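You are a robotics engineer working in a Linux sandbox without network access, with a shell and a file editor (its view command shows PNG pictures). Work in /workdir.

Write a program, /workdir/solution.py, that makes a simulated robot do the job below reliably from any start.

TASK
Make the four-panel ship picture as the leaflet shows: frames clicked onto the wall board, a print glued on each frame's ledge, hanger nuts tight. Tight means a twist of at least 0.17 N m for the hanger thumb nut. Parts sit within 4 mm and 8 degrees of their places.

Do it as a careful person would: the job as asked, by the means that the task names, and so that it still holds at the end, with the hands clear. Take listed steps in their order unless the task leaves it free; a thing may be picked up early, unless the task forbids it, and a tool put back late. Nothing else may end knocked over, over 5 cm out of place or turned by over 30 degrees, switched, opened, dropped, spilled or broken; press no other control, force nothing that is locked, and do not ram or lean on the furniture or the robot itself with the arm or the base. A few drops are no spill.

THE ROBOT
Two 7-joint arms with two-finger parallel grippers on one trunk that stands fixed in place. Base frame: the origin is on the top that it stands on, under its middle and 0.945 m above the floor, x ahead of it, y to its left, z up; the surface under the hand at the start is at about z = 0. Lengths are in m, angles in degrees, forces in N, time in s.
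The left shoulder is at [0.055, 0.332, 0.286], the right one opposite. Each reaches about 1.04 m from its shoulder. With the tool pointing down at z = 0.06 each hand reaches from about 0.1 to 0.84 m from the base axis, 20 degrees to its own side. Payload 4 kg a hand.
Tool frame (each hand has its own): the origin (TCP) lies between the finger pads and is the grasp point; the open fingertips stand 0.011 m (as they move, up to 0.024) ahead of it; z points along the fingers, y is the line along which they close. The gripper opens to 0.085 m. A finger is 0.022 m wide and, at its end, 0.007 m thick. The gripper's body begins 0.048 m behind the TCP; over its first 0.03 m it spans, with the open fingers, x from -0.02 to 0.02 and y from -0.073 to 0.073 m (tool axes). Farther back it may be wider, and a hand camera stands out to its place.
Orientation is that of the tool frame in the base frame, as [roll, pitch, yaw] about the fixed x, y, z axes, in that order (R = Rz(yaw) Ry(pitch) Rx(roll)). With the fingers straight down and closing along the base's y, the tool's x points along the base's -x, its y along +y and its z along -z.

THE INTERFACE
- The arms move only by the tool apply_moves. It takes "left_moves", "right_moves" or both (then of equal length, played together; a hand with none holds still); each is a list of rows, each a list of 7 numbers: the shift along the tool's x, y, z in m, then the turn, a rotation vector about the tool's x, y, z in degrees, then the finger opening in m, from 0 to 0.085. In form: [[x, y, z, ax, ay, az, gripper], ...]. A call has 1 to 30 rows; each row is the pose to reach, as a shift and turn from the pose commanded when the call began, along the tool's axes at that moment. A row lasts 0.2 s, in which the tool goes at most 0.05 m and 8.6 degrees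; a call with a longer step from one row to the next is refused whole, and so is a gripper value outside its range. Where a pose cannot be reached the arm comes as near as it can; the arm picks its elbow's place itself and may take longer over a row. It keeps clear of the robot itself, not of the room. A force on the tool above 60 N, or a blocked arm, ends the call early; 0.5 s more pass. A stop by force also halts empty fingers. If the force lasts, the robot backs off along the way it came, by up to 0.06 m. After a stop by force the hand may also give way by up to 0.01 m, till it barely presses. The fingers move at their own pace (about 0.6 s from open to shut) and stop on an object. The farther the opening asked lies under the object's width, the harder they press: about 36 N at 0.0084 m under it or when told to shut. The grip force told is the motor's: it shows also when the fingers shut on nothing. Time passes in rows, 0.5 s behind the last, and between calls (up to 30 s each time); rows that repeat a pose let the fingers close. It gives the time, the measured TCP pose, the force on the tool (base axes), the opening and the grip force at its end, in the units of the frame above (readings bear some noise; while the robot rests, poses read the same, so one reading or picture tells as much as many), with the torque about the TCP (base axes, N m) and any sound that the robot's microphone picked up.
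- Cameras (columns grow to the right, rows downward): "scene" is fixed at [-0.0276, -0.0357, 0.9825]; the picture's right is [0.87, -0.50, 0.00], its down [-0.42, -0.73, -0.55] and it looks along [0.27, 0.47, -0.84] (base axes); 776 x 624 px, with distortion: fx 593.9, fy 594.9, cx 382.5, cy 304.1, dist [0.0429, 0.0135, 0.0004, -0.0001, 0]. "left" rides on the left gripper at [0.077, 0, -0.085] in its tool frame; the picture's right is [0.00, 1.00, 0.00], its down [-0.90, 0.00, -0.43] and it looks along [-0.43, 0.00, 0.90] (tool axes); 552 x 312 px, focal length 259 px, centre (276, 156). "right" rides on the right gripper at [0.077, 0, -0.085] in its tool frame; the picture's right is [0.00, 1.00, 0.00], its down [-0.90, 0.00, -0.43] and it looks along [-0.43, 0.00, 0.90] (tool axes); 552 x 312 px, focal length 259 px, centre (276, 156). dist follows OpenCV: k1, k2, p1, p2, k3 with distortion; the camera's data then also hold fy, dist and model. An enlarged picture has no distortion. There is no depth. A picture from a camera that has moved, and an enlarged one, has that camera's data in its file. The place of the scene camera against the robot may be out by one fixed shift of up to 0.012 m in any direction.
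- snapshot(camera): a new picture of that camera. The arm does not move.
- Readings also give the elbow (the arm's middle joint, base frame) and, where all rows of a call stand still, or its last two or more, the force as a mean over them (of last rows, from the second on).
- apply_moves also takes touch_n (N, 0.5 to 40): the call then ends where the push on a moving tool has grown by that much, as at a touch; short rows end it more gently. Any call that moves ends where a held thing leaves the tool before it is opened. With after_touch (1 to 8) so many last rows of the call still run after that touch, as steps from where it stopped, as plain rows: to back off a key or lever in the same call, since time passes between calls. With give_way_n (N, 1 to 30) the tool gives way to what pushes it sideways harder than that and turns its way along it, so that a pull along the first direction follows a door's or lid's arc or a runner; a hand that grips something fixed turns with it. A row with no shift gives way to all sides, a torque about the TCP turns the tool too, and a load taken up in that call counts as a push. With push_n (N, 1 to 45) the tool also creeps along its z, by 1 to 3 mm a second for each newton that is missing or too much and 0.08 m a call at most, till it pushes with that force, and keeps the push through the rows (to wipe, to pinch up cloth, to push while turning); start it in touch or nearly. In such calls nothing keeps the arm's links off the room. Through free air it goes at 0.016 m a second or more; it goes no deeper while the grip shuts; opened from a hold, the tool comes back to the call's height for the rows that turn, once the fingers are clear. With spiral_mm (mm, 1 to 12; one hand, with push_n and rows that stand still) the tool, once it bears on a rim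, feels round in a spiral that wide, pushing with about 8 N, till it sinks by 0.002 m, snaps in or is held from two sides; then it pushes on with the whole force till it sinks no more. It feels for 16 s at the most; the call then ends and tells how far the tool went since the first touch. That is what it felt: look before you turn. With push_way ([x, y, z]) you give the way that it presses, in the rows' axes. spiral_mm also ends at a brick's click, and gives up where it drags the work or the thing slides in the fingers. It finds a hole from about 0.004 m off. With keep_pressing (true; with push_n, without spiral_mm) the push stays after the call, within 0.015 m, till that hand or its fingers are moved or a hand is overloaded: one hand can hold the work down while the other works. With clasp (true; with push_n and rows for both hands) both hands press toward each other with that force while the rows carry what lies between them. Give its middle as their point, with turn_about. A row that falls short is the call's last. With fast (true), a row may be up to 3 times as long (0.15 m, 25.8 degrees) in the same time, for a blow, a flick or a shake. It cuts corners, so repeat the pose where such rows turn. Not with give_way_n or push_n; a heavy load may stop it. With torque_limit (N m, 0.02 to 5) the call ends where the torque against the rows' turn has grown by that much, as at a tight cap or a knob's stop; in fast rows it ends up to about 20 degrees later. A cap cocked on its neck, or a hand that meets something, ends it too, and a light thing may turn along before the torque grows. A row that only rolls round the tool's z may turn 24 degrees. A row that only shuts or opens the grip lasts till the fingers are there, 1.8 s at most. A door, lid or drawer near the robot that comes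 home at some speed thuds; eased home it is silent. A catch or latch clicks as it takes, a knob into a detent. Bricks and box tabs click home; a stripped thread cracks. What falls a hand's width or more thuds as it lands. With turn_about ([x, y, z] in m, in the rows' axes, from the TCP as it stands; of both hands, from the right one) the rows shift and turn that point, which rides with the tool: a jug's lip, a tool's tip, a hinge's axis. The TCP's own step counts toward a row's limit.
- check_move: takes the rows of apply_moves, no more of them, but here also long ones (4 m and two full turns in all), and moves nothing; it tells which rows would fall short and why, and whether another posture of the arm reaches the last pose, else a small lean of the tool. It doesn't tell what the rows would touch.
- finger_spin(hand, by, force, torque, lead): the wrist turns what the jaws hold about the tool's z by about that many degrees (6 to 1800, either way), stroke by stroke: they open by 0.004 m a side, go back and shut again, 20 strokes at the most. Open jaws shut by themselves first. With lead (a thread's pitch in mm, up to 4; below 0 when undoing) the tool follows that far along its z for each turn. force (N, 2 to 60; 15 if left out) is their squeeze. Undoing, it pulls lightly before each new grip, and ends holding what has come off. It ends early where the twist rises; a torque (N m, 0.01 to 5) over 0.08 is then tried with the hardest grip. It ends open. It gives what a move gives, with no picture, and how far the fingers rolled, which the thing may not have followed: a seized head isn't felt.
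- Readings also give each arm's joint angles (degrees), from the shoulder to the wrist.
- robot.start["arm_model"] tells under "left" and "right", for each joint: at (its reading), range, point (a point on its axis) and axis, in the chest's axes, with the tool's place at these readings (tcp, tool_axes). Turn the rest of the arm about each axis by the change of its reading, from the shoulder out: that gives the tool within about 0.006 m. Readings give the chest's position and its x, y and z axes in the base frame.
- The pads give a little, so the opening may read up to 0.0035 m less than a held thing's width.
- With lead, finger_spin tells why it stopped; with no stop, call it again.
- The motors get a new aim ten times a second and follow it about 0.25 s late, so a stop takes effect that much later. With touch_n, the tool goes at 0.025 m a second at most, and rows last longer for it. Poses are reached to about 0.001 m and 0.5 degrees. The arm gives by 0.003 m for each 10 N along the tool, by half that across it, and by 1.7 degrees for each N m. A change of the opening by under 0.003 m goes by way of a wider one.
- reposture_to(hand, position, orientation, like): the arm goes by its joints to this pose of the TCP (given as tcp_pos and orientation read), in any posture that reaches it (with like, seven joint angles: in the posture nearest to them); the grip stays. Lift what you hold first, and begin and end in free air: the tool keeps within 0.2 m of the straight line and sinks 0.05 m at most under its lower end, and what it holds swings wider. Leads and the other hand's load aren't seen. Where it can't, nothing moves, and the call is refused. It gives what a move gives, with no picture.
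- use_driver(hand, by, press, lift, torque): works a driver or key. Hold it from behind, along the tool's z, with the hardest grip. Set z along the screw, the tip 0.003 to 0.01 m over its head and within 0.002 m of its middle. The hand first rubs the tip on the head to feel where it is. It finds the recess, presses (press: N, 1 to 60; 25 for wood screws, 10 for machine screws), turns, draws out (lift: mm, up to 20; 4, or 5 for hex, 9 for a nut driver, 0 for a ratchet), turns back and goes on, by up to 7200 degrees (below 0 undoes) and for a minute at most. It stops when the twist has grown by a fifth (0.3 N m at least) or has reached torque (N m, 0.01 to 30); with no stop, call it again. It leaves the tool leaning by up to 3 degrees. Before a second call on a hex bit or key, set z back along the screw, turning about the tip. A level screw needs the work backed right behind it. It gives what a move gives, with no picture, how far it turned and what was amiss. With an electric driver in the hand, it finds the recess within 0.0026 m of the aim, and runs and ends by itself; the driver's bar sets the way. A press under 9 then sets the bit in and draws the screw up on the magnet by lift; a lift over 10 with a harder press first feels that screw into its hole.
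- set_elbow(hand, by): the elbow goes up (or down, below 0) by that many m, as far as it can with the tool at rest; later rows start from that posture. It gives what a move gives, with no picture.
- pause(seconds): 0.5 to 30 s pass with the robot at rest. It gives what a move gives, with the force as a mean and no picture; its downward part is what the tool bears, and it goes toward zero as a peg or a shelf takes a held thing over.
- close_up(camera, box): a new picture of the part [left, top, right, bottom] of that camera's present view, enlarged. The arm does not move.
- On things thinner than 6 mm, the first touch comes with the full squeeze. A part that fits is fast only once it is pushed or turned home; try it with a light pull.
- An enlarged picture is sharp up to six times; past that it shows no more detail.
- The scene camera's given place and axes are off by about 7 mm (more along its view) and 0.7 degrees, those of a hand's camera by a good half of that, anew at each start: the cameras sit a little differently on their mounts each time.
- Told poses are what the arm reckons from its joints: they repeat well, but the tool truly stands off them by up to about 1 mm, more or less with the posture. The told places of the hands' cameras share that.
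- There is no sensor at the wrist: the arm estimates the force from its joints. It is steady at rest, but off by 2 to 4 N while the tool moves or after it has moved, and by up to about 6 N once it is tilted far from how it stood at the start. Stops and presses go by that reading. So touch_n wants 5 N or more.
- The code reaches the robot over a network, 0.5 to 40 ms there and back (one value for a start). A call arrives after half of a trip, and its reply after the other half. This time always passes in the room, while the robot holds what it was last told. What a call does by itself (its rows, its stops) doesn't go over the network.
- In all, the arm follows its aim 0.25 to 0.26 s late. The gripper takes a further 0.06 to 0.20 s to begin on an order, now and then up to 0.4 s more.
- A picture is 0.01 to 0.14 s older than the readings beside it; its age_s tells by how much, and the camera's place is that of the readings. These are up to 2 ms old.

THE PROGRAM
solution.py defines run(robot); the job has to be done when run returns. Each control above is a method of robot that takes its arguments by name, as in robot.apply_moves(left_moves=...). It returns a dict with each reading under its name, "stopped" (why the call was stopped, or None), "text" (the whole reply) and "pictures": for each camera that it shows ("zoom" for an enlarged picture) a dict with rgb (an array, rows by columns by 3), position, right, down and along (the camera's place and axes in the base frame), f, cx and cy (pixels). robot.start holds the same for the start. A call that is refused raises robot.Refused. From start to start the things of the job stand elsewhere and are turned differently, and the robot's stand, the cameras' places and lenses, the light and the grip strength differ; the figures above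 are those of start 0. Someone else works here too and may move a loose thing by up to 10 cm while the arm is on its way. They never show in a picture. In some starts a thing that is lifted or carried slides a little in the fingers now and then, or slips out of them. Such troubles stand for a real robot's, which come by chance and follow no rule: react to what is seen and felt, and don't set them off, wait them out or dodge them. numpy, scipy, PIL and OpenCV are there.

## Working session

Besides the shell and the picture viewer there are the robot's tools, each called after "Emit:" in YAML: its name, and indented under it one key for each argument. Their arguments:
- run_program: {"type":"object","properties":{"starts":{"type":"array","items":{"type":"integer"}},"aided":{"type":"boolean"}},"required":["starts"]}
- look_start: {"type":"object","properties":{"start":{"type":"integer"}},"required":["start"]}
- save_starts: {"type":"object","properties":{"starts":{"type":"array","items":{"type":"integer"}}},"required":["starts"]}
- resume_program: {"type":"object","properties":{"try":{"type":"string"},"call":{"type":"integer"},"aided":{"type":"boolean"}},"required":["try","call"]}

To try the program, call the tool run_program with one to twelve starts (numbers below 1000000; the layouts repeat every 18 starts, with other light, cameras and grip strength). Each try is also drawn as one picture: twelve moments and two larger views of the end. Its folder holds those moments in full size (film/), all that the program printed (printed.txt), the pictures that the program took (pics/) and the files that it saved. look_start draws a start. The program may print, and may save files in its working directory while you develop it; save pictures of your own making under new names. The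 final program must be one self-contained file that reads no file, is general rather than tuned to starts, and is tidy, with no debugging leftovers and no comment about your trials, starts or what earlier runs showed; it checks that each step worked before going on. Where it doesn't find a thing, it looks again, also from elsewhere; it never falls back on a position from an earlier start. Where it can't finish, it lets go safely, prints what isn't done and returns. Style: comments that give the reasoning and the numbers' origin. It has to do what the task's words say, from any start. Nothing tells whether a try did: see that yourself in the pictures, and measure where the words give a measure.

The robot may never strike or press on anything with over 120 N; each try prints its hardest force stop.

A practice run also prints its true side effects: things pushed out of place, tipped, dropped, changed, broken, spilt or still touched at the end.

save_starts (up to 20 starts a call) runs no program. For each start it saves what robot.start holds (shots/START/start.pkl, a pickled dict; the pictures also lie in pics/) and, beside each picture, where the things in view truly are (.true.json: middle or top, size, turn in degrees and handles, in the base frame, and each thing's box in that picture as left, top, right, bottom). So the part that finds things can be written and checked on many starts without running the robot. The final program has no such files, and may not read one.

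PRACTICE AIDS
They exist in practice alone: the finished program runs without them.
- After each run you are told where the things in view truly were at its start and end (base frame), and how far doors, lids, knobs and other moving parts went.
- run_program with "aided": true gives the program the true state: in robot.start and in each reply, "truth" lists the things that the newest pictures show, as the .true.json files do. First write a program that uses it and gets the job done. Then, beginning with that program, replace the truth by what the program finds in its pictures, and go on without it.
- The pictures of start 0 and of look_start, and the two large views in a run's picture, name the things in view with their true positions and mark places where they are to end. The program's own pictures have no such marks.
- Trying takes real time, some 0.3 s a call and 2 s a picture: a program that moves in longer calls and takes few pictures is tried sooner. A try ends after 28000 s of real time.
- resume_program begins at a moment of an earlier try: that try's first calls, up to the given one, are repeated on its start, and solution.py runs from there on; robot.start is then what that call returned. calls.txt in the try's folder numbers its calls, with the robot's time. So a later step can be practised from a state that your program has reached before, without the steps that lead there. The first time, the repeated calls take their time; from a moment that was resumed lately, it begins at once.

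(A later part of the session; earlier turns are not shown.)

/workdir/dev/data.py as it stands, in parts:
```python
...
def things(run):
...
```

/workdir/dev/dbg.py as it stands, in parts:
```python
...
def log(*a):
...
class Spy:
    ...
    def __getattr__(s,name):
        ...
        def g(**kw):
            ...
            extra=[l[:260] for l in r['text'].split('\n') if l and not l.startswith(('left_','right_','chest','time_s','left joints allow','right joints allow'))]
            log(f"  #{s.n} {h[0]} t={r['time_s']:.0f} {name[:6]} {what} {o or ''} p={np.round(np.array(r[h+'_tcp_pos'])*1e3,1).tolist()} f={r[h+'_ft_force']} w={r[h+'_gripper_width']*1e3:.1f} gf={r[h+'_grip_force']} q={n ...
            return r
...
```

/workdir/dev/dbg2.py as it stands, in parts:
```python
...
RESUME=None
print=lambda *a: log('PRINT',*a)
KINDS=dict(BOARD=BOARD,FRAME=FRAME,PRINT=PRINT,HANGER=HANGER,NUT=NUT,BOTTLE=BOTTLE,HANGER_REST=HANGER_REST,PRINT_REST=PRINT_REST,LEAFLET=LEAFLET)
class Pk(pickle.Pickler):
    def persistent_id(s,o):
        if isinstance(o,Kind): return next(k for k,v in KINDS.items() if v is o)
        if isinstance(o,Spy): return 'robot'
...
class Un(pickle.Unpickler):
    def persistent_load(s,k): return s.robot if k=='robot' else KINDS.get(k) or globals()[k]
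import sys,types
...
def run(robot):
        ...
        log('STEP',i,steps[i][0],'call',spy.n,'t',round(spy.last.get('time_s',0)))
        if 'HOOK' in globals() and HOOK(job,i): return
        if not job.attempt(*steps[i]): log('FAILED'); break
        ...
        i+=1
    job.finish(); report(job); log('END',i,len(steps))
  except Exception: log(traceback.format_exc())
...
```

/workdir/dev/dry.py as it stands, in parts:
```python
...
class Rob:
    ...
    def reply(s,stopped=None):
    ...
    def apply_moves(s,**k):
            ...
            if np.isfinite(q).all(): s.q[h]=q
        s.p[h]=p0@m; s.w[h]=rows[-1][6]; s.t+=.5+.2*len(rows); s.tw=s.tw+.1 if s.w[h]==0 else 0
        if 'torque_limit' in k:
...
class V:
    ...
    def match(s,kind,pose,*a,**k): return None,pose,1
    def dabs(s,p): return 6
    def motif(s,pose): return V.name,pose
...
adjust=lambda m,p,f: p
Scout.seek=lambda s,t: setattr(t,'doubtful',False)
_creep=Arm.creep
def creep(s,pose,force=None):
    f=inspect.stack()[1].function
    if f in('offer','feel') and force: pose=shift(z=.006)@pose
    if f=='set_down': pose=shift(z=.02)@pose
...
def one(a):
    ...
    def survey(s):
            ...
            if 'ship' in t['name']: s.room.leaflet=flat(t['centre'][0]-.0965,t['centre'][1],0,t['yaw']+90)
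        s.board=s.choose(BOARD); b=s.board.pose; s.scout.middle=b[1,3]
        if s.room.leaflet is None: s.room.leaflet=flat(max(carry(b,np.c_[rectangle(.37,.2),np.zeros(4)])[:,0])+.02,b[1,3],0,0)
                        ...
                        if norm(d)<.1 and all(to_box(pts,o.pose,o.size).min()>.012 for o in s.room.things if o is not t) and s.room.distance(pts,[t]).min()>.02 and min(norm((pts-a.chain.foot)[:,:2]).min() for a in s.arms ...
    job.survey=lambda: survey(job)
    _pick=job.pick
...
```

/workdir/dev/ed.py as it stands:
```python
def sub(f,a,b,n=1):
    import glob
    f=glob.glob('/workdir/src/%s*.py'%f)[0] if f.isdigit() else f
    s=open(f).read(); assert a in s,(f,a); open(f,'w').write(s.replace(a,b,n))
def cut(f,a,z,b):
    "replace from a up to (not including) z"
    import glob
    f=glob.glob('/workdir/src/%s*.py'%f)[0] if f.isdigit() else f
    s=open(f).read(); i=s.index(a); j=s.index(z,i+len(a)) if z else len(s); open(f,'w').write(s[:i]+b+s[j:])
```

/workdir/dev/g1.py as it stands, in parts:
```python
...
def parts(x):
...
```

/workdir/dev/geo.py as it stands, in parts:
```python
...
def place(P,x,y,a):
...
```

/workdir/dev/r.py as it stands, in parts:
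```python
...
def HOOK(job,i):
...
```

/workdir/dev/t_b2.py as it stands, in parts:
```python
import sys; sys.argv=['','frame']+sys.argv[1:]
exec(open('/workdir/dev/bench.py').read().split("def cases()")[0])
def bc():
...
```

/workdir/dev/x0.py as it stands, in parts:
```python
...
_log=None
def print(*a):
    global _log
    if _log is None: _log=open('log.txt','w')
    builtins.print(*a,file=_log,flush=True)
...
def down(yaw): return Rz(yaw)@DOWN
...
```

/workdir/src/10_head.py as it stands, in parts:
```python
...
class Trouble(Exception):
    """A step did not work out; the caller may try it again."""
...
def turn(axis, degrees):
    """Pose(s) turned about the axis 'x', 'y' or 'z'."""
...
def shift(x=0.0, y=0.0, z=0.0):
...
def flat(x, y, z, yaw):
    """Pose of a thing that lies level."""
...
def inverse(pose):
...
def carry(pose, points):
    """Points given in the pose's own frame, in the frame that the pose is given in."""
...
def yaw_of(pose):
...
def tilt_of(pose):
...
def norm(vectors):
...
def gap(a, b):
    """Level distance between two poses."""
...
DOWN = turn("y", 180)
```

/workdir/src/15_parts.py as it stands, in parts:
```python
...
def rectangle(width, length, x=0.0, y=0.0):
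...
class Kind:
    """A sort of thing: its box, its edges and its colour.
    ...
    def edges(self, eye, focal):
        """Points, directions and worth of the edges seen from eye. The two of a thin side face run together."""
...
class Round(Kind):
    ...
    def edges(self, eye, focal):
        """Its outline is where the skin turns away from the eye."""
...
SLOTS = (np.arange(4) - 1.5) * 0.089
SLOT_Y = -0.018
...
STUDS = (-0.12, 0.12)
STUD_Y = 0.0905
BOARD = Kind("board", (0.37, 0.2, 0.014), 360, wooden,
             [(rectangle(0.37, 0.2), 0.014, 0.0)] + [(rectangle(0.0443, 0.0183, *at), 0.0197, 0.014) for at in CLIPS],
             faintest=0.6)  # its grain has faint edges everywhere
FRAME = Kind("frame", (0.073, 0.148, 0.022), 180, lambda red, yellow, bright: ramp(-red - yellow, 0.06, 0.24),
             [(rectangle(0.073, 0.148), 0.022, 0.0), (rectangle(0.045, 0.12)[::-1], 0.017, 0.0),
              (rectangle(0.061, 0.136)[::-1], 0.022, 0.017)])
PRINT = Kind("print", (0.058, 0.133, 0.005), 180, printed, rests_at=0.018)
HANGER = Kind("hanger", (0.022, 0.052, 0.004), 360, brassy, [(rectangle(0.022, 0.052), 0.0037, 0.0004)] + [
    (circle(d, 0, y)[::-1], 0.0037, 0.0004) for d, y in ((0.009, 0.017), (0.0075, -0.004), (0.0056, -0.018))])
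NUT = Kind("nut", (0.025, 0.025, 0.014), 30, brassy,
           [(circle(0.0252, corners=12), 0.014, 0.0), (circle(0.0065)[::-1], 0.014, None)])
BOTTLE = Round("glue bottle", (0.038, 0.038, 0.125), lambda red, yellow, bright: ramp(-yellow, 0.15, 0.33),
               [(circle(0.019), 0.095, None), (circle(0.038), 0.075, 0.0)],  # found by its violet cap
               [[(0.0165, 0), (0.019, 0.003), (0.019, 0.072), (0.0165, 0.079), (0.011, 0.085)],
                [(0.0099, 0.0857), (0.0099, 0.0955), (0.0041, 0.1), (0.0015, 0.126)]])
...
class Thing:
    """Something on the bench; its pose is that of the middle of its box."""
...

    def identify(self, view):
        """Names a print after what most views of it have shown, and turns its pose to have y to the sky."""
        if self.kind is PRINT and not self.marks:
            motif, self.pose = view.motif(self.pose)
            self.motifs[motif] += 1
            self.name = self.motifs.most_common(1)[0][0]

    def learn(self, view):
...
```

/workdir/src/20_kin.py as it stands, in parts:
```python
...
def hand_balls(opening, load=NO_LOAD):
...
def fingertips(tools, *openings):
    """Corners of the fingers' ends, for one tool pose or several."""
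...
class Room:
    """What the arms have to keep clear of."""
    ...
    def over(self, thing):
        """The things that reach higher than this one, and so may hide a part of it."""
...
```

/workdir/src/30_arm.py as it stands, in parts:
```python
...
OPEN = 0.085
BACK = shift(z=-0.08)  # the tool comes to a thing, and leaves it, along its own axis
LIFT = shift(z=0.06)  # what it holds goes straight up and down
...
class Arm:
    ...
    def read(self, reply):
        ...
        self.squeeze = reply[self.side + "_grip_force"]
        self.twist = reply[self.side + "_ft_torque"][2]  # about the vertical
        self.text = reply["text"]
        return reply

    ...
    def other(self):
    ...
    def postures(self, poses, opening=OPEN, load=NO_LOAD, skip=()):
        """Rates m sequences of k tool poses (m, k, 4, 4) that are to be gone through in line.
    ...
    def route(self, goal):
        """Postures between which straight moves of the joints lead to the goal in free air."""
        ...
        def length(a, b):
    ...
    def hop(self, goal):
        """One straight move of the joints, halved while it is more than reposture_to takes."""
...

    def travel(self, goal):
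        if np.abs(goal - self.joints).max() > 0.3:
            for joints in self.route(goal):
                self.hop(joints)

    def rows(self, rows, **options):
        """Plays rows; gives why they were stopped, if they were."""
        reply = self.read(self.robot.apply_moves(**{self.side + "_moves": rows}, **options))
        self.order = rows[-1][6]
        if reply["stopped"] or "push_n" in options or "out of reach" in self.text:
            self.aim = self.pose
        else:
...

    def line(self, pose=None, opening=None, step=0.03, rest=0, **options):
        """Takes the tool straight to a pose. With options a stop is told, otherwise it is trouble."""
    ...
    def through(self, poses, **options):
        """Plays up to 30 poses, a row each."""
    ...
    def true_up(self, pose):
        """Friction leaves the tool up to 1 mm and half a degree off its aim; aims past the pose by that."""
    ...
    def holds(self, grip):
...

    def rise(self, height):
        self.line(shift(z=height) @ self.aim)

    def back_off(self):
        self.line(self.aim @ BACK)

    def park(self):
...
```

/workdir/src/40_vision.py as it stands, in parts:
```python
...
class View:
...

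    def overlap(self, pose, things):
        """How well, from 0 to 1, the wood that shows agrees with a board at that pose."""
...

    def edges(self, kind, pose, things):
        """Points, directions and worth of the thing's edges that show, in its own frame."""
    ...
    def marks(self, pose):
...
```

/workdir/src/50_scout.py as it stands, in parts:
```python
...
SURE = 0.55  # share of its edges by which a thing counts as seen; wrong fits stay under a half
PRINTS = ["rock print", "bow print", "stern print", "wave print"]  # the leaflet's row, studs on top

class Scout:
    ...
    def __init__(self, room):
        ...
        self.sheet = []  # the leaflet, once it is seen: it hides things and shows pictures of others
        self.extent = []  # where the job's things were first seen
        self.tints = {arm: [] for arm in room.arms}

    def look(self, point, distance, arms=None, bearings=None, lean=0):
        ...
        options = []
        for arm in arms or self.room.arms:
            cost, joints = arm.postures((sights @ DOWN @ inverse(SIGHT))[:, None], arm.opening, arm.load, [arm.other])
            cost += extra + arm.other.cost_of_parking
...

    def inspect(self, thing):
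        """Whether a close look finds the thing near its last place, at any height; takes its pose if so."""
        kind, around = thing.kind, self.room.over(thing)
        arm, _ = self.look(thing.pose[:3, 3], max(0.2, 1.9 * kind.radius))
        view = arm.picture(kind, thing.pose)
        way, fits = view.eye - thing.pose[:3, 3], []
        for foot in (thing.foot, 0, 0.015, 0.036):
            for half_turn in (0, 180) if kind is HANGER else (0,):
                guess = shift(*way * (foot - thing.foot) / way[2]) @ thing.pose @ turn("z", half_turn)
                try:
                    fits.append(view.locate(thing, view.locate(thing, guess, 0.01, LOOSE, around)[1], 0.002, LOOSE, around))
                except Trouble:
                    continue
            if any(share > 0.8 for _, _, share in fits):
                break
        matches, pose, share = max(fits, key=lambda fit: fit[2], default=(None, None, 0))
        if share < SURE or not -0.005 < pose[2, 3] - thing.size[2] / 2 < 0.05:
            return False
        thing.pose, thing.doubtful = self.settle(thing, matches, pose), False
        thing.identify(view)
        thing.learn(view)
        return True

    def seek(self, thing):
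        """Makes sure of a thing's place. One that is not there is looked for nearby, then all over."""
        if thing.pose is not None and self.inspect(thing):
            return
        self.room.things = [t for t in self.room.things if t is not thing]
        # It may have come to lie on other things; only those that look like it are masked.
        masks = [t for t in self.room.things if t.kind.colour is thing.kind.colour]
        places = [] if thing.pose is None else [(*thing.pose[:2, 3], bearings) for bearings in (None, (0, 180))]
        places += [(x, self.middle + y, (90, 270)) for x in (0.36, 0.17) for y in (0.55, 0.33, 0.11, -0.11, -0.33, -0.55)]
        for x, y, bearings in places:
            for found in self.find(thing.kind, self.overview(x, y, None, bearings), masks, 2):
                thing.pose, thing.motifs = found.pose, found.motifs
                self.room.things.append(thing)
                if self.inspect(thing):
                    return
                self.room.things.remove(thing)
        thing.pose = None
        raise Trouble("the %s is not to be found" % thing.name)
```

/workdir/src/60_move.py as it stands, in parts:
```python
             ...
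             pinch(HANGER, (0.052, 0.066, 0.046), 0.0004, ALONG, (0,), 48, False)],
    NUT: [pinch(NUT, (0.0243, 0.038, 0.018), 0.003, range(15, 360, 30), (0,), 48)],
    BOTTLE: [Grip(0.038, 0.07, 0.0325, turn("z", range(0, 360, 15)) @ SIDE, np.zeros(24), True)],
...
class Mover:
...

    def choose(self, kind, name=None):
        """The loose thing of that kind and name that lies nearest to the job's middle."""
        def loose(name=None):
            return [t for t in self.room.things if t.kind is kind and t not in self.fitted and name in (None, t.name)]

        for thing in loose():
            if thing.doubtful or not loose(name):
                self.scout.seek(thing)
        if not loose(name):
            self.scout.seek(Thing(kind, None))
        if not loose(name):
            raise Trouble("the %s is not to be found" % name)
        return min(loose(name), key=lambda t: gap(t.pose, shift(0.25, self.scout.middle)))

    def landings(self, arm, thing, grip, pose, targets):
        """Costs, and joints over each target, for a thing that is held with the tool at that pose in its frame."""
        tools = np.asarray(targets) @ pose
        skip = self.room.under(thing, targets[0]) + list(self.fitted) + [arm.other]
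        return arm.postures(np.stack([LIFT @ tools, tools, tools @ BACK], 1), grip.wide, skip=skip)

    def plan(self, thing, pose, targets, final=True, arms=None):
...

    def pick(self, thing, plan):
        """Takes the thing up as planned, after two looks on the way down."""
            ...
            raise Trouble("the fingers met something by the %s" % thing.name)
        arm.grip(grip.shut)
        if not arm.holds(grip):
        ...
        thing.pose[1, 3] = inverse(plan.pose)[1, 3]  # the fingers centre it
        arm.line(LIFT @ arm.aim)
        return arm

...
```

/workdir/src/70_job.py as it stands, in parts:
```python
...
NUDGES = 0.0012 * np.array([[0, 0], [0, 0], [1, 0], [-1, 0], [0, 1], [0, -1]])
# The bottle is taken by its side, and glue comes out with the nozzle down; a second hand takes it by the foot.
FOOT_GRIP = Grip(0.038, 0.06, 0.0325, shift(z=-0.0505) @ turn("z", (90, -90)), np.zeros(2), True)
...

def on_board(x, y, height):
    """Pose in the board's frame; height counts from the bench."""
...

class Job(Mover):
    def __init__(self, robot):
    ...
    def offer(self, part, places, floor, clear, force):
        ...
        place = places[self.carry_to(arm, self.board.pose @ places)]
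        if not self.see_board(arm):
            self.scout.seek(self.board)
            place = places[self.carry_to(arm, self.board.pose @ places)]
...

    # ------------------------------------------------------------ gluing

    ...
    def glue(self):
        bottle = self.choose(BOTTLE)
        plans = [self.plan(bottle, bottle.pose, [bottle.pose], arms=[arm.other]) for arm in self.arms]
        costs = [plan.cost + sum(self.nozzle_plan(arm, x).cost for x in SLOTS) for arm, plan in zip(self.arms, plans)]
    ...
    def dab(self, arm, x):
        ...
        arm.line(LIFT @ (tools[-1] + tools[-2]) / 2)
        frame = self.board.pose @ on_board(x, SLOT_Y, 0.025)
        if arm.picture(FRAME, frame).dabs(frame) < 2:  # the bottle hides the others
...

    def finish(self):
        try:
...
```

View /workdir/v/m.png

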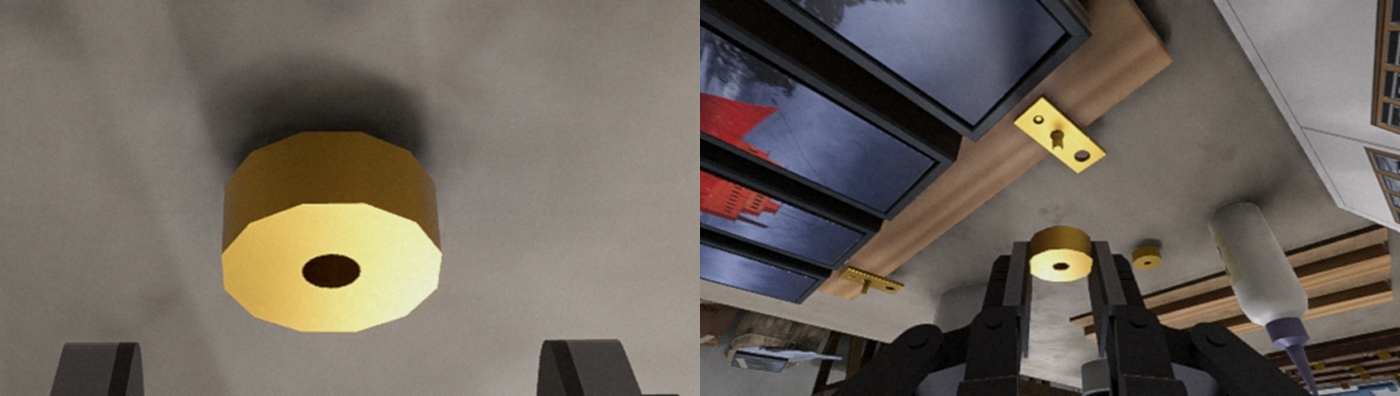

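```bash
cd /workdir && cp -r src src_bak_035
cat > /tmp/e.py <<'EOF'
import sys; sys.path.insert(0,'/workdir/dev')
from ed import *
# ---- arm
cut('30','    def travel(self, goal):','    def rows(self','''    def travel(self, goal):
        """Goes to a posture; fingers and load first come straight up from between the things."""
        balls = hand_balls(self.opening, self.load)
        lowest = (carry(self.pose, balls[:, :3])[:, 2] - balls[:, 3]).min()
        if lowest < Room.CLUTTER:
            self.line(shift(z=Room.CLUTTER + 0.02 - lowest) @ self.aim)
        if np.abs(goal - self.joints).max() > 0.3:
            for joints in self.route(goal):
                self.hop(joints)

''')
cut('30','    def rise(self','    def back_off','''    def lift(self):
        self.line(LIFT @ self.aim)

    def press(self, force, pose=None, rest=0):
        """Bears straight down with a force, on the spot or along the way to a pose."""
        self.line(pose, step=0.001, rest=rest, push_n=force, push_way=(-self.pose[2, :3]).tolist())

''')
sub('30','''        self.twist = reply[self.side + "_ft_torque"][2]  # about the vertical\n''','')
# ---- vision
cut('40','    def overlap(self','    def edges(self, kind, pose, things):','')
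# ---- scout
sub('50','''        for arm in arms or self.room.arms:
            cost, joints = arm.postures((sights @ DOWN @ inverse(SIGHT))[:, None], arm.opening, arm.load, [arm.other])''',
'''        for arm in arms or [arm for arm in self.room.arms if arm.held is None]:
            cost, joints = arm.postures((sights @ DOWN @ inverse(SIGHT))[:, None], arm.opening, skip=[arm.other])''')
sub('50','''        self.extent = []  # where the job's things were first seen
''','''        self.extent = []  # where the job's things were first seen
        self.lost = []  # things that were looked for in vain
''')
cut('50','    def inspect(self, thing):',None,'''    def inspect(self, thing):
        """Whether a close look finds the thing near its last place, at any height; takes its pose if so."""
        kind, around = thing.kind, self.room.over(thing)
        try:
            arm, _ = self.look(thing.pose[:3, 3], max(0.2, 1.9 * kind.radius))
        except Trouble:
            return False
        view = arm.picture(kind, thing.pose)
        way, fits = view.eye - thing.pose[:3, 3], []
        for foot in (thing.foot, 0, 0.015, 0.036):
            for half_turn in (0, 180) if kind is HANGER else (0,):
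                guess = shift(*way * (foot - thing.foot) / way[2]) @ thing.pose @ turn("z", half_turn)
                try:
                    guess = view.locate(thing, guess, 0.01, LOOSE, around)[1]
                    fits.append(view.locate(thing, guess, 0.002, LOOSE, around))
                except Trouble:
                    continue
            if any(share > 0.8 for _, _, share in fits):
                break
        matches, pose, share = max(fits, key=lambda fit: fit[2], default=(None, None, 0))
        if share < SURE or not -0.005 < pose[2, 3] - thing.size[2] / 2 < 0.05:
            return False
        thing.pose, thing.doubtful = self.settle(thing, matches, pose), False
        thing.identify(view, 3)
        thing.learn(view)
        return True

    def seek(self, thing):
        """Makes sure of a thing's place; one that is not there is looked for nearby, then all over.

        Tells whether it was found. If not, it keeps its last pose and counts as lost.
        """
        self.lost = [t for t in self.lost if t is not thing]
        others = [t for t in self.room.things if t is not thing]
        self.room.things, last = others + [thing], thing.pose
        if self.inspect(thing):
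            return True
        # It may have come to lie on other things; only those that look like it are masked.
        masks, tried = [t for t in others if t.kind.colour is thing.kind.colour] + self.sheet, []
        places = [(*last[:2, 3], bearings) for bearings in (None, (0, 180))]
        places += sorted(((x, self.middle + y, (90, 270)) for x in (0.36, 0.17) for y in np.linspace(-0.55, 0.55, 6)),
                         key=lambda place: gap(shift(*place[:2]), last))
        for x, y, bearings in places:
            for view in self.overview(x, y, None, bearings):
                for _, pose in view.candidates(thing.kind, masks)[:3]:
                    if sum(gap(pose, each) < 0.015 for each in tried) < 2:
                        tried.append(pose)
                        thing.pose = pose
                        if self.inspect(thing):
                            return True
                        thing.pose = last
        self.room.things = others
        self.lost.append(thing)
        return False
''')
sub('15','''    def identify(self, view):
        """Names a print after what most views of it have shown, and turns its pose to have y to the sky."""
        if self.kind is PRINT and not self.marks:
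            motif, self.pose = view.motif(self.pose)
            self.motifs[motif] += 1''','''    def identify(self, view, votes=1):
        """Names a print after what most views of it have shown, and turns its pose to have y to the sky."""
        if self.kind is PRINT and not self.marks:
            motif, self.pose = view.motif(self.pose)
            self.motifs[motif] += votes''')
# ---- mover
cut('60','    def choose(self','    def landings','''    def choose(self, kind, name=None):
        """The loose thing of that kind and name that lies nearest to the job's middle."""
        def loose(things, name=None):
            return [t for t in things if t.kind is kind and t not in self.fitted and name in (None, t.name)]

        middle = shift(0.25, self.scout.middle, kind.size[2] / 2)
        lost = loose(self.scout.lost, name)
        for thing in loose(self.room.things):
            if thing.doubtful:
                self.scout.seek(thing)
        for thing in lost + [Thing(kind, middle)]:
            if not loose(self.room.things, name):
                self.scout.seek(thing)
        if not loose(self.room.things, name):
            for thing in loose(self.room.things):  # it may go by a wrong name: all are looked at afresh
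                thing.doubtful, thing.marks, thing.motifs = True, [], Counter()
            raise Trouble("the %s is not to be found" % (name or kind.name))
        return min(loose(self.room.things, name), key=lambda t: gap(t.pose, middle))

''')
cut('60','    def pick(self, thing, plan):','        arm.grip(grip.shut)','''    def reach_for(self, thing, plan):
        """Brings the open fingers round the thing as planned, after two looks on the way down."""
        arm, matches = plan.arm, []
        if not np.isfinite(plan.cost):
            raise Trouble("the %s is out of reach" % thing.name)
        thing.doubtful = True
        arm.other.park()
        arm.grip(plan.grip.wide)
        arm.travel(plan.joints)
        for back, reach in ((BACK, 0.006), (shift(z=-0.03), 0.002))[:1 if thing.kind is BOTTLE else 2]:
            arm.line(thing.pose @ plan.pose @ back)
            view = arm.picture(thing.kind, thing.pose)
            found, pose, share = view.locate(thing, thing.pose, reach, RESTING, self.room.over(thing))
            if share < SURE or gap(pose, thing.pose) > 0.015:
                raise Trouble("the %s is not where it was" % thing.name)
            matches += found
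            thing.pose = Scout.settle(thing, matches, adjust(matches, pose, LOOSE))
            thing.learn(view)
        if arm.creep(thing.pose @ plan.pose) > 0.002:
            raise Trouble("the fingers met something by the %s" % thing.name)

    def pick(self, thing, plan):
        arm, grip = plan.arm, plan.grip
        self.reach_for(thing, plan)
''')
sub('60','        arm.line(LIFT @ arm.aim)\n        return arm','        arm.lift()\n        return arm')
sub('60','''NUT: [pinch(NUT, (0.0243, 0.038, 0.018)''','''NUT: [pinch(NUT, (0.0245, 0.038, 0.018)''')
EOF
python3 /tmp/e.py; grep -n "rise\|twist" src/*.py
```

```text
src/70_job.py:230:                slack = arm.twist
src/70_job.py:234:                    if arm.twist - slack > TIGHT:
src/70_job.py:236:                tight = arm.twist - slack > TIGHT
```

```bash
cd /workdir && grep -a "feel high" runs/03[234]*/log.txt | awk '{print $1,$4}' | tr '\n' ' ' | sed 's/runs\///g; s/\/log.txt://g'; cat > /tmp/e.py <<'EOF'
import sys; sys.path.insert(0,'/workdir/dev')
from ed import *
sub('60','(0.0245, 0.038, 0.018)','(0.024, 0.038, 0.018)')
cut('60','    def choose(self','        def loose','''    def choose(self, kind, near, name=None):
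        """The loose thing of that kind and name that lies nearest to a pose."""
''')
sub('60','''        middle = shift(0.25, self.scout.middle, kind.size[2] / 2)
''','')
sub('60','[Thing(kind, middle)]','[Thing(kind, shift(*near[:2, 3], kind.size[2] / 2))]')
sub('60','gap(t.pose, middle))','gap(t.pose, near))')
cut('70','TRIES =','# The bottle is taken','''TRIES = 8  # for each step
# How a part goes on the board: its y there, the height of its middle and its choice of turns; the height of
# what then lies under the fingers; from how far above it is pushed home, and how hard; how far off it may look.
Seat = namedtuple("Seat", "y height turns floor clear force slack")
SEATS = {
    # The clips give way at about 10 N.
    FRAME: Seat(SLOT_Y, 0.025, (0, 180), 0.014, 0.012, 18, 0),
    # The fingers come down on the frame's rim; from there the print sinks to the ledge.
    PRINT: Seat(SLOT_Y, 0.0338, (0,), 0.036, 0.008, 6, 0.008),
    # The middle hole, 4 mm off the hanger's middle, goes over the stud, the small one over the pin.
    HANGER: Seat(STUD_Y + 0.004, 0.016, (0,), 0.014, 0.022, 6, 0.0035),
    # The nut slides over the stud's tip till it meets the thread, 6 mm above the hanger.
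    NUT: Seat(STUD_Y, 0.031, range(0, 360, 30), 0.018, 0.012, 6, 0.004),
}
# Where a part does not go home, it is offered again this far off: its chamfers catch within 1.5 mm.
NUDGES = 0.0012 * np.array([[0, 0], [0, 0], [1, 0], [-1, 0], [0, 1], [0, -1]])
''')
cut('70','TIGHT =','def on_board','''NUT_TURNS = 6  # the thread's pitch is 1 mm


''')
cut('70','class Job(Mover)','    # ------------------------------------------------------------ gluing','''def framed(slots):
    """The board with frames on it: they hide much of it, but their edges serve as well."""
    loops = [loop for x in slots for loop in ((rectangle(0.073, 0.148, x, SLOT_Y), 0.036, 0.014),
                                              (rectangle(0.061, 0.136, x, SLOT_Y)[::-1], 0.036, None))]
    return Kind(BOARD.name, BOARD.size, 360, wooden, BOARD.loops + loops, faintest=0.4)


class Job(Mover):
    def __init__(self, robot):
        super().__init__(robot)
        self.scene = robot.start["pictures"]["scene"]
        self.board = self.gluer = self.bottle_home = None
        self.glued = set()
        self.parts = {}  # (kind, x on the board): the part fitted there

    def steps(self):
        """(what, how, ...) in the leaflet's order."""
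        steps = [("look the bench over", self.survey)]
        steps += [("click on frame %d" % (i + 1), self.mount, FRAME, x) for i, x in enumerate(SLOTS)]
        steps += [("glue the ledges", self.glue), ("put the glue back", self.put_bottle_back)]
        for name, x in zip(PRINTS, SLOTS):
            steps += [("lay the " + name, self.mount, PRINT, x, name), ("press the " + name, self.press_print, x)]
        steps += [("put on hanger %d" % (i + 1), self.mount, HANGER, x) for i, x in enumerate(STUDS)]
        for i, x in enumerate(STUDS):
            steps += [("put on nut %d" % (i + 1), self.mount, NUT, x), ("tighten nut %d" % (i + 1), self.tighten, x)]
        return steps

    def attempt(self, what, how, *args):
        for tried in range(TRIES):
            try:
                if tried:
                    self.recover()
                how(*args)
                return True
            except Exception as trouble:  # also a refused call, or a fit that finds nothing to work on
                print("%s: %s" % (what, trouble))
        return False

    def recover(self):
        """Empties both hands and takes them up from the work."""
        for arm in self.arms:
            arm.line(rest=3)
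            if arm.held is not None and not arm.holds(arm.hold):
                thing, arm.held = arm.held, None
                thing.pose, thing.doubtful = arm.pose @ thing.pose, True
                thing.pose = flat(*thing.pose[:2, 3], thing.size[2] / 2, yaw_of(thing.pose))
                self.room.things.append(thing)
            if arm.held is None and arm.squeeze > 3:
                arm.grip(min(arm.opening + 0.01, OPEN))
            if arm.held is None and arm.pose[2, 3] < 0.09:
                arm.back_off()
        for arm in self.arms:
            if arm.held is not None and arm.held.kind is BOTTLE:
                self.put_bottle_back()
            elif arm.held is not None:
                self.set_down(arm, np.concatenate(self.spots(arm.held, arm.pose)[:3]))

    def survey(self):
        self.scout.survey(self.scene)
        self.board = next(thing for thing in self.room.things if thing.kind is BOARD)

    # ------------------------------------------------------------ putting parts on the board

    def see_board(self):
        """Measures the board anew, with an empty hand: each click and each turn shifts it a little."""
        board = self.board
        arm, _ = self.scout.look(board.pose[:3, 3], 0.36)
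        view = arm.picture(board.kind, board.pose)
        _, pose, share = view.match(board.kind, board.pose, 0.008, SLIDING, self.room.over(board))
        if share > CLEAR and board not in self.scout.lost:
            board.pose = pose
        elif not self.scout.seek(board):
            raise Trouble("the wall board is not to be seen")
        for part, place in self.fitted.items():
            part.pose = board.pose @ place

    def board_from(self, arm):
        """The board's pose as it shows from close by, which shares the arm's error.

        The hand's load hides much, so what is known of the board's place counts a good deal.
        """
        board = self.board
        _, pose, share = arm.picture().match(board.kind, board.pose, 0.001, SLIDING / 10, self.room.over(board))
        return pose if share > CLEAR else board.pose

    def see_load(self, arm):
        """Measures how the held part sits. Its height and tilt are only believed if it has clearly slid."""
        part = arm.held
        view = arm.picture(part.kind, arm.pose @ part.pose)
        view.load, guess = [], view.tool @ part.pose
        pads = part.pose[[0, 2, 1], :3]  # it slides in the plane of the pads
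        near = view.locate(part, guess, 0.003, plane=pads)
        far = view.locate(part, guess, min(0.015, part.kind.radius / 3), plane=pads)
        far = view.locate(part, far[1], 0.003, plane=pads)
        matches, pose, share = near if near[2] > far[2] - 0.1 else far
        if share < SURE:
            raise Trouble("the %s does not show in the fingers" % part.name)
        change = inverse(guess) @ pose
        if abs(change[2, 3]) < 0.0015 and tilt_of(change) < (2 if part.kind.radius > 0.05 else 5):
            pose = adjust(matches, guess, SLIDING)
        part.pose = inverse(view.tool) @ pose

    def offer(self, part, places):
        """Brings a part to one of its places on the board and pushes it down there; gives the arm."""
        seat = SEATS[part.kind]
        arm = self.fetch(part, self.board.pose @ places)
        place = places[self.carry_to(arm, self.board.pose @ places)]
        for nudge_by in NUDGES:
            target = shift(*nudge_by) @ self.board_from(arm) @ place
            self.see_load(arm)
            tool = target @ inverse(part.pose)
            tool[2, 3] += max(seat.floor - fingertips(tool, arm.hold.width)[:, 2].min(), 0)
            arm.creep(shift(z=seat.clear) @ tool)
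            arm.true_up(shift(z=seat.clear) @ tool)
            arm.creep(shift(z=-seat.clear - 0.006) @ arm.aim, seat.force)
            if part.kind is FRAME and "snap" not in arm.text:
                arm.press(25, rest=5)
            # A frame is heard to click. Any other part that is caught stands 5 mm high or more.
            if "snap" in arm.text if part.kind is FRAME else abs(arm.pose[2, 3] - tool[2, 3]) < 0.0028:
                return arm
            arm.line(LIFT @ tool)
        raise Trouble("the %s does not go home" % part.name)

    def sits(self, part, place):
        miss = inverse(self.board.pose @ place) @ part.pose
        return (norm(miss[:3, 3]) < SEATS[part.kind].slack and tilt_of(miss) < 10
                and (part.kind is NUT or abs(yaw_of(miss)) < 8))

    def count_in(self, part, place):
        self.fitted[part], self.parts[part.kind, place[0, 3]] = place, part
        part.pose = self.board.pose @ place
        if part.kind is FRAME:
            self.board.kind = framed([x for kind, x in self.parts if kind is FRAME])

    def mount(self, kind, x, name=None):
        """Puts a part on the board, at x along it, and looks whether it stays there when it is let go."""
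        if (kind, x) in self.parts:
            return
        places = on_board(x, SEATS[kind].y, SEATS[kind].height) @ turn("z", SEATS[kind].turns)
        self.see_board()
        part = self.choose(kind, self.board.pose @ places[0], name)
        if not self.sits(part, places[0]):
            arm = self.offer(part, places)
            self.release(arm, arm.hold.width + 0.005)  # between two frames there is no room for more
            if kind is FRAME:
                self.count_in(part, places[0])
            arm.back_off()
            part.pose = self.board.pose @ places[0]
            if kind is not FRAME and self.scout.inspect(part) and not self.sits(part, places[0]):
                part.doubtful = True
                raise Trouble("the %s does not sit in its place" % part.name)
        self.count_in(part, places[0])

    def feel(self, part, opening):
        """Sets the fingertips on a part's top and gives the arm, and how much higher that is than it should be."""
        grip = pinch(part.kind, (opening,) * 3, part.size[2], range(0, 360, 30), (0,), 48)
        tools, plans = part.pose @ grip.poses, []
        for arm in self.arms:
            costs, joints = arm.postures(np.stack([LIFT @ tools, tools], 1), opening,
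                                         skip=[self.board, *self.fitted, arm.other])
            costs += grip.costs + arm.other.cost_of_parking
            plans.append(Plan(costs.min(), arm, grip, tools[costs.argmin()], joints[costs.argmin()]))
        cost, arm, _, tool, joints = min(plans, key=lambda plan: plan.cost)
        if not np.isfinite(cost):
            raise Trouble("the %s is out of reach" % part.name)
        arm.other.park()
        arm.travel(joints)
        arm.line(shift(z=0.012) @ tool, opening)
        arm.creep(shift(z=-0.006) @ tool)
        return arm, arm.pose[2, 3] - tool[2, 3]

    def press_print(self, x):
        """Presses a print onto its glue. One that is felt to lie on the rim is drawn to the frame's middle."""
        part = self.parts[PRINT, x]
        arm, high = self.feel(part, 0.036)
        if high > 0.002:
            arm.lift()
            self.see_board()
            seat = part.pose
            self.scout.inspect(part)
            seen, part.pose = flat(*part.pose[:2, 3], seat[2, 3], yaw_of(part.pose)), seat
            arm, _ = self.feel(part, 0.036)
            arm.press(5, seat @ inverse(seen) @ arm.aim)
            arm.lift()
            raise Trouble("the %s lay %.1f mm high" % (part.name, 1000 * high))
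        arm.press(10, rest=10)
        arm.lift()

    def turning_plan(self, nut):
        """How the nut is best turned, in strokes as long as wrist and room allow; and their length."""
        grip, plans = GRIPS[NUT][0], []
        for arm, stroke in itertools.product(self.arms, (150, 120, 90, 60)):
            tools = nut.pose @ turn("z", np.arange(0, -stroke - 1, -15)) @ grip.poses[:, None]
            costs, joints = arm.postures(np.concatenate([LIFT @ tools[:, :1], tools], 1), grip.wide,
                                         skip=[self.board, *self.fitted, arm.other])
            costs += grip.costs + arm.other.cost_of_parking + 2000 / stroke
            plans.append((Plan(costs.min(), arm, grip, grip.poses[costs.argmin()], joints[costs.argmin()]), stroke))
        return min(plans, key=lambda plan: plan[0].cost)

    def tighten(self, x):
        """Runs the nut down, then turns on with the hardest grip till the pads slip on it.

        The arm's reading of the twist errs by more than the 0.17 N m that is asked for, but slipping can be
        felt: the nut's corners then force the fingers open by up to 1.8 mm. That takes 0.3 N m or more.
        """
        nut = self.parts[NUT, x]
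        self.see_board()
        seat = nut.pose
        if not (self.scout.inspect(nut) and gap(nut.pose, seat) < 0.003):
            nut.pose = seat
        nut.pose = flat(*nut.pose[:2, 3], 0.018 + NUT.size[2] / 2, yaw_of(seat))  # where it ends, on the hanger
        (cost, arm, grip, pose, joints), stroke = self.turning_plan(nut)
        if not np.isfinite(cost):
            raise Trouble("no hand can turn the nut")
        arm.other.park()
        arm.grip(grip.wide)
        arm.travel(joints)
        if arm.creep(nut.pose @ pose) > 0.002:
            raise Trouble("the fingers met something by the nut")

        def sweep(angles):
            """Clockwise about the stud, and down with its pitch. Gives the fingers' opening at the end."""
            if arm.through([nut.pose @ flat(0, 0, -angle / 360000, -angle) @ pose for angle in angles]):
                raise Trouble("the hand was stopped by the nut")
            return arm.opening

        angles, slipped = np.linspace(0, stroke, stroke // 8 + 2), False
        for turned in np.arange(0, NUT_TURNS + 3, stroke / 360):
            nearly_down = turned + stroke / 360 > NUT_TURNS - 0.3
            arm.grip(0.0 if nearly_down else grip.shut)
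            if not arm.holds(grip):
                raise Trouble("the nut is not between the fingers")
            least = arm.opening
            for steps in angles[1:, None] if nearly_down else [angles[1:]]:
                least = min(least, sweep(steps))
                slipped = nearly_down and arm.opening > least + 0.0007  # two steps of the reading
                if slipped:
                    break
            arm.grip(grip.wide)
            if slipped:
                break
            sweep(angles[-2::-1])
        else:
            raise Trouble("the nut does not get tight")
        arm.lift()
        arm, high = self.feel(nut, 0.01)
        arm.lift()
        if high > 0.002:
            raise Trouble("the nut is stuck %.1f mm over the hanger" % (1000 * high))

''')
sub('70','''        bottle = self.choose(BOTTLE)
''','''        self.see_board()
        bottle = self.choose(BOTTLE, self.board.pose)
''')
sub('70','''        self.see_board(arm)
        tools = [self.board.pose @ on_board''','''        board = self.board_from(arm)
        tools = [board @ on_board''')
sub('70','frame = self.board.pose @ on_board(x, SLOT_Y, 0.025)','frame = board @ on_board(x, SLOT_Y, 0.025)')
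cut('70','    def finish(self):',None,'''    def clear_hands(self):
        self.recover()
        for arm in self.arms:
            arm.park()


def run(robot):
    job = Job(robot)
    steps = job.steps()
    while steps and job.attempt(*steps[0]):
        steps.pop(0)
    job.attempt("clear the hands", job.clear_hands)
    print("Not done: " + "; ".join(step[0] for step in steps) if steps else "The ship picture is finished.")
''')
sub('50','PRINTS = [','CLEAR = 0.7  # the same for the board, whose long edges also fit when it is shifted\nPRINTS = [')
# dev
f='/workdir/dev/dbg2.py'
sub(f,"print=lambda *a: log('PRINT',*a)","""def print(*a):
    log('PRINT',*a)
    if sys.exc_info()[0] not in(None,Trouble): log(traceback.format_exc())""")
sub(f,"return next(k for k,v in KINDS.items() if v is o)","return next((k for k,v in KINDS.items() if v is o),None) or ('framed',[float(l[0][:,0].mean()) for l in o.loops[9::2]])")
sub(f,"return s.robot if k=='robot' else","return framed(k[1]) if type(k) is tuple else s.robot if k=='robot' else")
sub(f,"job.finish();","job.attempt('clear',job.clear_hands);")
sub(f,"'HOOK' in globals() and HOOK(job,i): return","'SKIP' in globals() and i in SKIP: i+=1; continue\n        if 'HOOK' in globals() and HOOK(job,i): return")
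sub('/workdir/dev/dbg.py',"gf={r[h+'_grip_force']} q=","gf={r[h+'_grip_force']} tz={r[h+'_ft_torque'][2]} q=")
f='/workdir/dev/dry.py'
sub(f,"    def dabs(s,p)","    def locate(s,thing,pose,*a,**k): return [],pose,1\n    def marks(s,p): return 1\n    def dabs(s,p)")
sub(f,"Scout.seek=lambda s,t: setattr(t,'doubtful',False)","def _insp(s,t):\n    s.look(t.pose[:3,3],max(.2,1.9*t.kind.radius)); t.doubtful=False; return True\nScout.inspect=_insp")
sub(f,"if f in('offer','feel') and force:","if f=='offer' and force or f=='feel':")
sub(f,"s.board=s.choose(BOARD)","s.board=next(t for t in s.room.things if t.kind is BOARD)")
sub(f,"job.finish()","job.clear_hands()")
sub(f,"s.tw=s.tw+.1 if s.w[h]==0 else 0","s.tw=s.tw+1 if s.w[h]==0 else 0; s.w[h]+=.001*(s.tw>8)")
sub(f,"    job.survey=lambda","""    _tp=job.turning_plan
    def tp(n):
        r=_tp(n); out.append('  turn %s cost %.0f tilt %.0f stroke %d'%(r[0].arm.side,r[0].cost,180-tilt_of(r[0].pose),r[1])); return r
    job.turning_plan=tp
    job.survey=lambda""")
EOF
python3 /tmp/e.py; OMP_NUM_THREADS=1 timeout 560 python3 dev/dry.py "range(18)" 2>&1 | cut -c1-160
```

```text
033_start54 2.6 033_start54 2.4 033_start54 2.6 033_start54 2.6 033_start54 2.4 033_start57 -0.3 033_start57 4.9 033_start57 4.9 033_start57 4.8 033_start57 4.9 033_start57 4.8 033_start60 2.7 033_start60 2.9 033_start60 2.9 033_start60 2.9 033_start60 2.9 034_start60 0.0 034_start60 -0.2 034_start60 1.3 034_start60 0.2 034_start60 0.0 034_start60 5.0 034_start60 4.1 034_start60 2.9 034_start60 2.5 034_start60 2.2 0/0: sim 1004 cpu 12 [141, 40, 166, 167] gluer left
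  pick nut at [0.19 0.3 ] by left cost 34 tilt 24 
  turn left cost 23 tilt 0 stroke 150
  pick nut at [0.13 0.24] by right cost 38 tilt 24 
  turn left cost 37 tilt 0 stroke 150
1/0: sim 1052 cpu 12 [150, 39, 167, 183] gluer left
  pick glue bottle at [0.38 0.22] by right cost 27 tilt 60 
  pick rock print at [0.4  0.12] by left cost 27 tilt 12 
  turn left cost 18 tilt 0 stroke 150
  pick nut at [0.14 0.24] by right cost 31 tilt 12 
  turn right cost 32 tilt 12 stroke 90
2/0: sim 994 cpu 10 [147, 41, 166, 174] gluer left
  (made up glue bottle at [0.34  0.084])
  pick wave print at [0.26 0.1 ] by left cost 27 tilt 12 
  pick hanger at [0.15 0.48] by left cost 32 tilt 24 
  pick nut at [0.15 0.4 ] by left cost 37 tilt 36 
  turn left cost 23 tilt 0 stroke 150
  turn left cost 24 tilt 0 stroke 120
3/0: sim 1034 cpu 14 [161, 36, 156, 174] gluer left
  (made up glue bottle at [0.38 0.02])
  pick frame at [0.49 1.01] by left cost 29 tilt 24 
  pick glue bottle at [0.38 0.02] by right cost 27 tilt 60 
  pick hanger at [0.16 0.42] by left cost 31 tilt 24 nonfinal
  set down hanger [0.32 0.26]
  turn left cost 21 tilt 0 stroke 150
  turn left cost 24 tilt 0 stroke 120
4/0: sim 1012 cpu 10 [152, 40, 165, 190] gluer left
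  pick nut at [0.05 0.48] by left cost 28 tilt 24 
  turn left cost 21 tilt 0 stroke 150
  pick nut at [0.23 0.25] by left cost 25 tilt 12 
  turn left cost 28 tilt 0 stroke 120
5/0: sim 843 cpu 61 [149, 37, 166] gluer left
  (made up glue bottle at [0.42 0.02])
  pick stern print at [0.41 0.1 ] by left cost 30 tilt 12 
  set down stern print [0.34 0.74]
  pick stern print at [0.34 0.74] by left cost 29 tilt 12 
  pick nut at [0.17 0.34] by left cost 43 tilt 36 
  turn left cost 23 tilt 0 stroke 150
  put on nut 2: the nut is out of reach
  FAILED put on nut 2
6/0: sim 1071 cpu 16 [159, 40, 162, 198] gluer left
  pick glue bottle at [0.34 0.29] by right cost 25 tilt 60 
  pick bow print at [0.18 0.18] by left cost 26 tilt 12 
  set down bow print [0.12  0.745]
  pick bow print at [0.12 0.75] by left cost 29 tilt 12 
  pick wave print at [0.17 0.09] by left cost 38 tilt 0 
  pick hanger at [0.24 0.79] by left cost 32 tilt 24 
  turn left cost 22 tilt 0 stroke 150
  pick nut at [0.26 0.3 ] by left cost 70 tilt 48 
  turn left cost 59 tilt 36 stroke 90
7/0: sim 1056 cpu 12 [143, 40, 158, 160] gluer left
  (made up nut at [0.38  0.726])
  pick frame at [0.44 1.01] by left cost 21 tilt 12 nonfinal
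  set down frame [0.38  0.806]
  pick bow print at [0.32 0.17] by left cost 28 tilt 0 
  pick hanger at [0.13 0.61] by left cost 8 tilt 12 nonfinal
  set down hanger [0.14  0.606]
  pick hanger at [0.14 0.61] by left cost 31 tilt 24 
  pick nut at [0.28 0.25] by right cost 30 tilt 12 
  turn right cost 24 tilt 0 stroke 150
  turn left cost 19 tilt 0 stroke 150
8/0: sim 1027 cpu 11 [150, 40, 168, 175] gluer left
  pick frame at [0.17 0.96] by left cost 27 tilt 12 
  pick nut at [0.11 0.43] by left cost 40 tilt 36 
  turn left cost 22 tilt 0 stroke 150
  turn left cost 26 tilt 0 stroke 120
9/0: sim 992 cpu 10 [142, 40, 166, 176] gluer left
  (made up glue bottle at [0.4   0.052])
  pick nut at [0.19 0.36] by left cost 29 tilt 24 
  turn left cost 21 tilt 0 stroke 150
  turn left cost 24 tilt 0 stroke 120
10/0: sim 990 cpu 10 [147, 40, 167, 177] gluer left
  pick nut at [0.14 0.41] by left cost 42 tilt 36 
  turn left cost 23 tilt 0 stroke 150
  turn left cost 26 tilt 0 stroke 120
11/0: sim 965 cpu 11 [150, 41, 160, 160] gluer left
  pick frame at [0.24 0.81] by left cost 26 tilt 24 
  pick frame at [0.49 0.98] by left cost 21 tilt 12 nonfinal
  set down frame [0.44  0.815]
  pick rock print at [0.43 0.16] by left cost 28 tilt 12 
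  turn left cost 22 tilt 0 stroke 150
  turn left cost 17 tilt 0 stroke 150
12/0: sim 1121 cpu 14 [144, 46, 158, 236] gluer left
  pick frame at [0.21 0.36] by right cost 33 tilt 0 
  pick nut at [ 0.05 -0.25] by left cost 32 tilt 24 
  turn left cost 15 tilt 0 stroke 150
  pick nut at [ 0.47 -0.6 ] by right cost 33 tilt 12 
  turn left cost 60 tilt 12 stroke 60
13/0: sim 1021 cpu 11 [147, 39, 157, 174] gluer left
  (made up glue bottle at [0.42  0.036])
  pick frame at [0.42 1.  ] by left cost 16 tilt 12 nonfinal
  set down frame [0.38  0.776]
  pick glue bottle at [0.42 0.04] by right cost 25 tilt 60 
  pick hanger at [0.14 0.52] by left cost 25 tilt 24 
  pick nut at [0.14 0.46] by left cost 26 tilt 24 
  turn left cost 22 tilt 0 stroke 150
  turn left cost 24 tilt 0 stroke 120
14/0: sim 1022 cpu 14 [146, 41, 184, 156] gluer left
  pick hanger at [0.32 0.44] by left cost 33 tilt 12 
  pick hanger at [0.15 0.41] by left cost 46 tilt 36 nonfinal
  set down hanger [0.18  0.098]
  turn right cost 32 tilt 12 stroke 90
  turn right cost 19 tilt 0 stroke 150
15/0: sim 981 cpu 11 [153, 40, 157, 174] gluer left
  pick frame at [0.47 0.99] by left cost 38 tilt 24 
  pick nut at [0.16 0.36] by left cost 47 tilt 36 
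  turn left cost 18 tilt 0 stroke 150
  turn left cost 19 tilt 0 stroke 120
16/0: sim 1068 cpu 12 [143, 40, 157, 195] gluer left
  pick frame at [0.5  0.77] by left cost 15 tilt 0 nonfinal
  set down frame [0.42 0.78]
  pick hanger at [0.08 0.53] by left cost 18 tilt 24 nonfinal
  set down hanger [0.18 0.58]
  turn left cost 22 tilt 0 stroke 150
  pick nut at [0.16 0.27] by right cost 41 tilt 24 
  turn left cost 38 tilt 0 stroke 120
17/0: sim 379 cpu 53 [155, 37] gluer left
  (made up glue bottle at [0.44 0.04])
  pick glue bottle at [0.44 0.04] by right cost 26 tilt 60 
  lay the rock print: the rock print is out of reach
  FAILED lay the rock print
```

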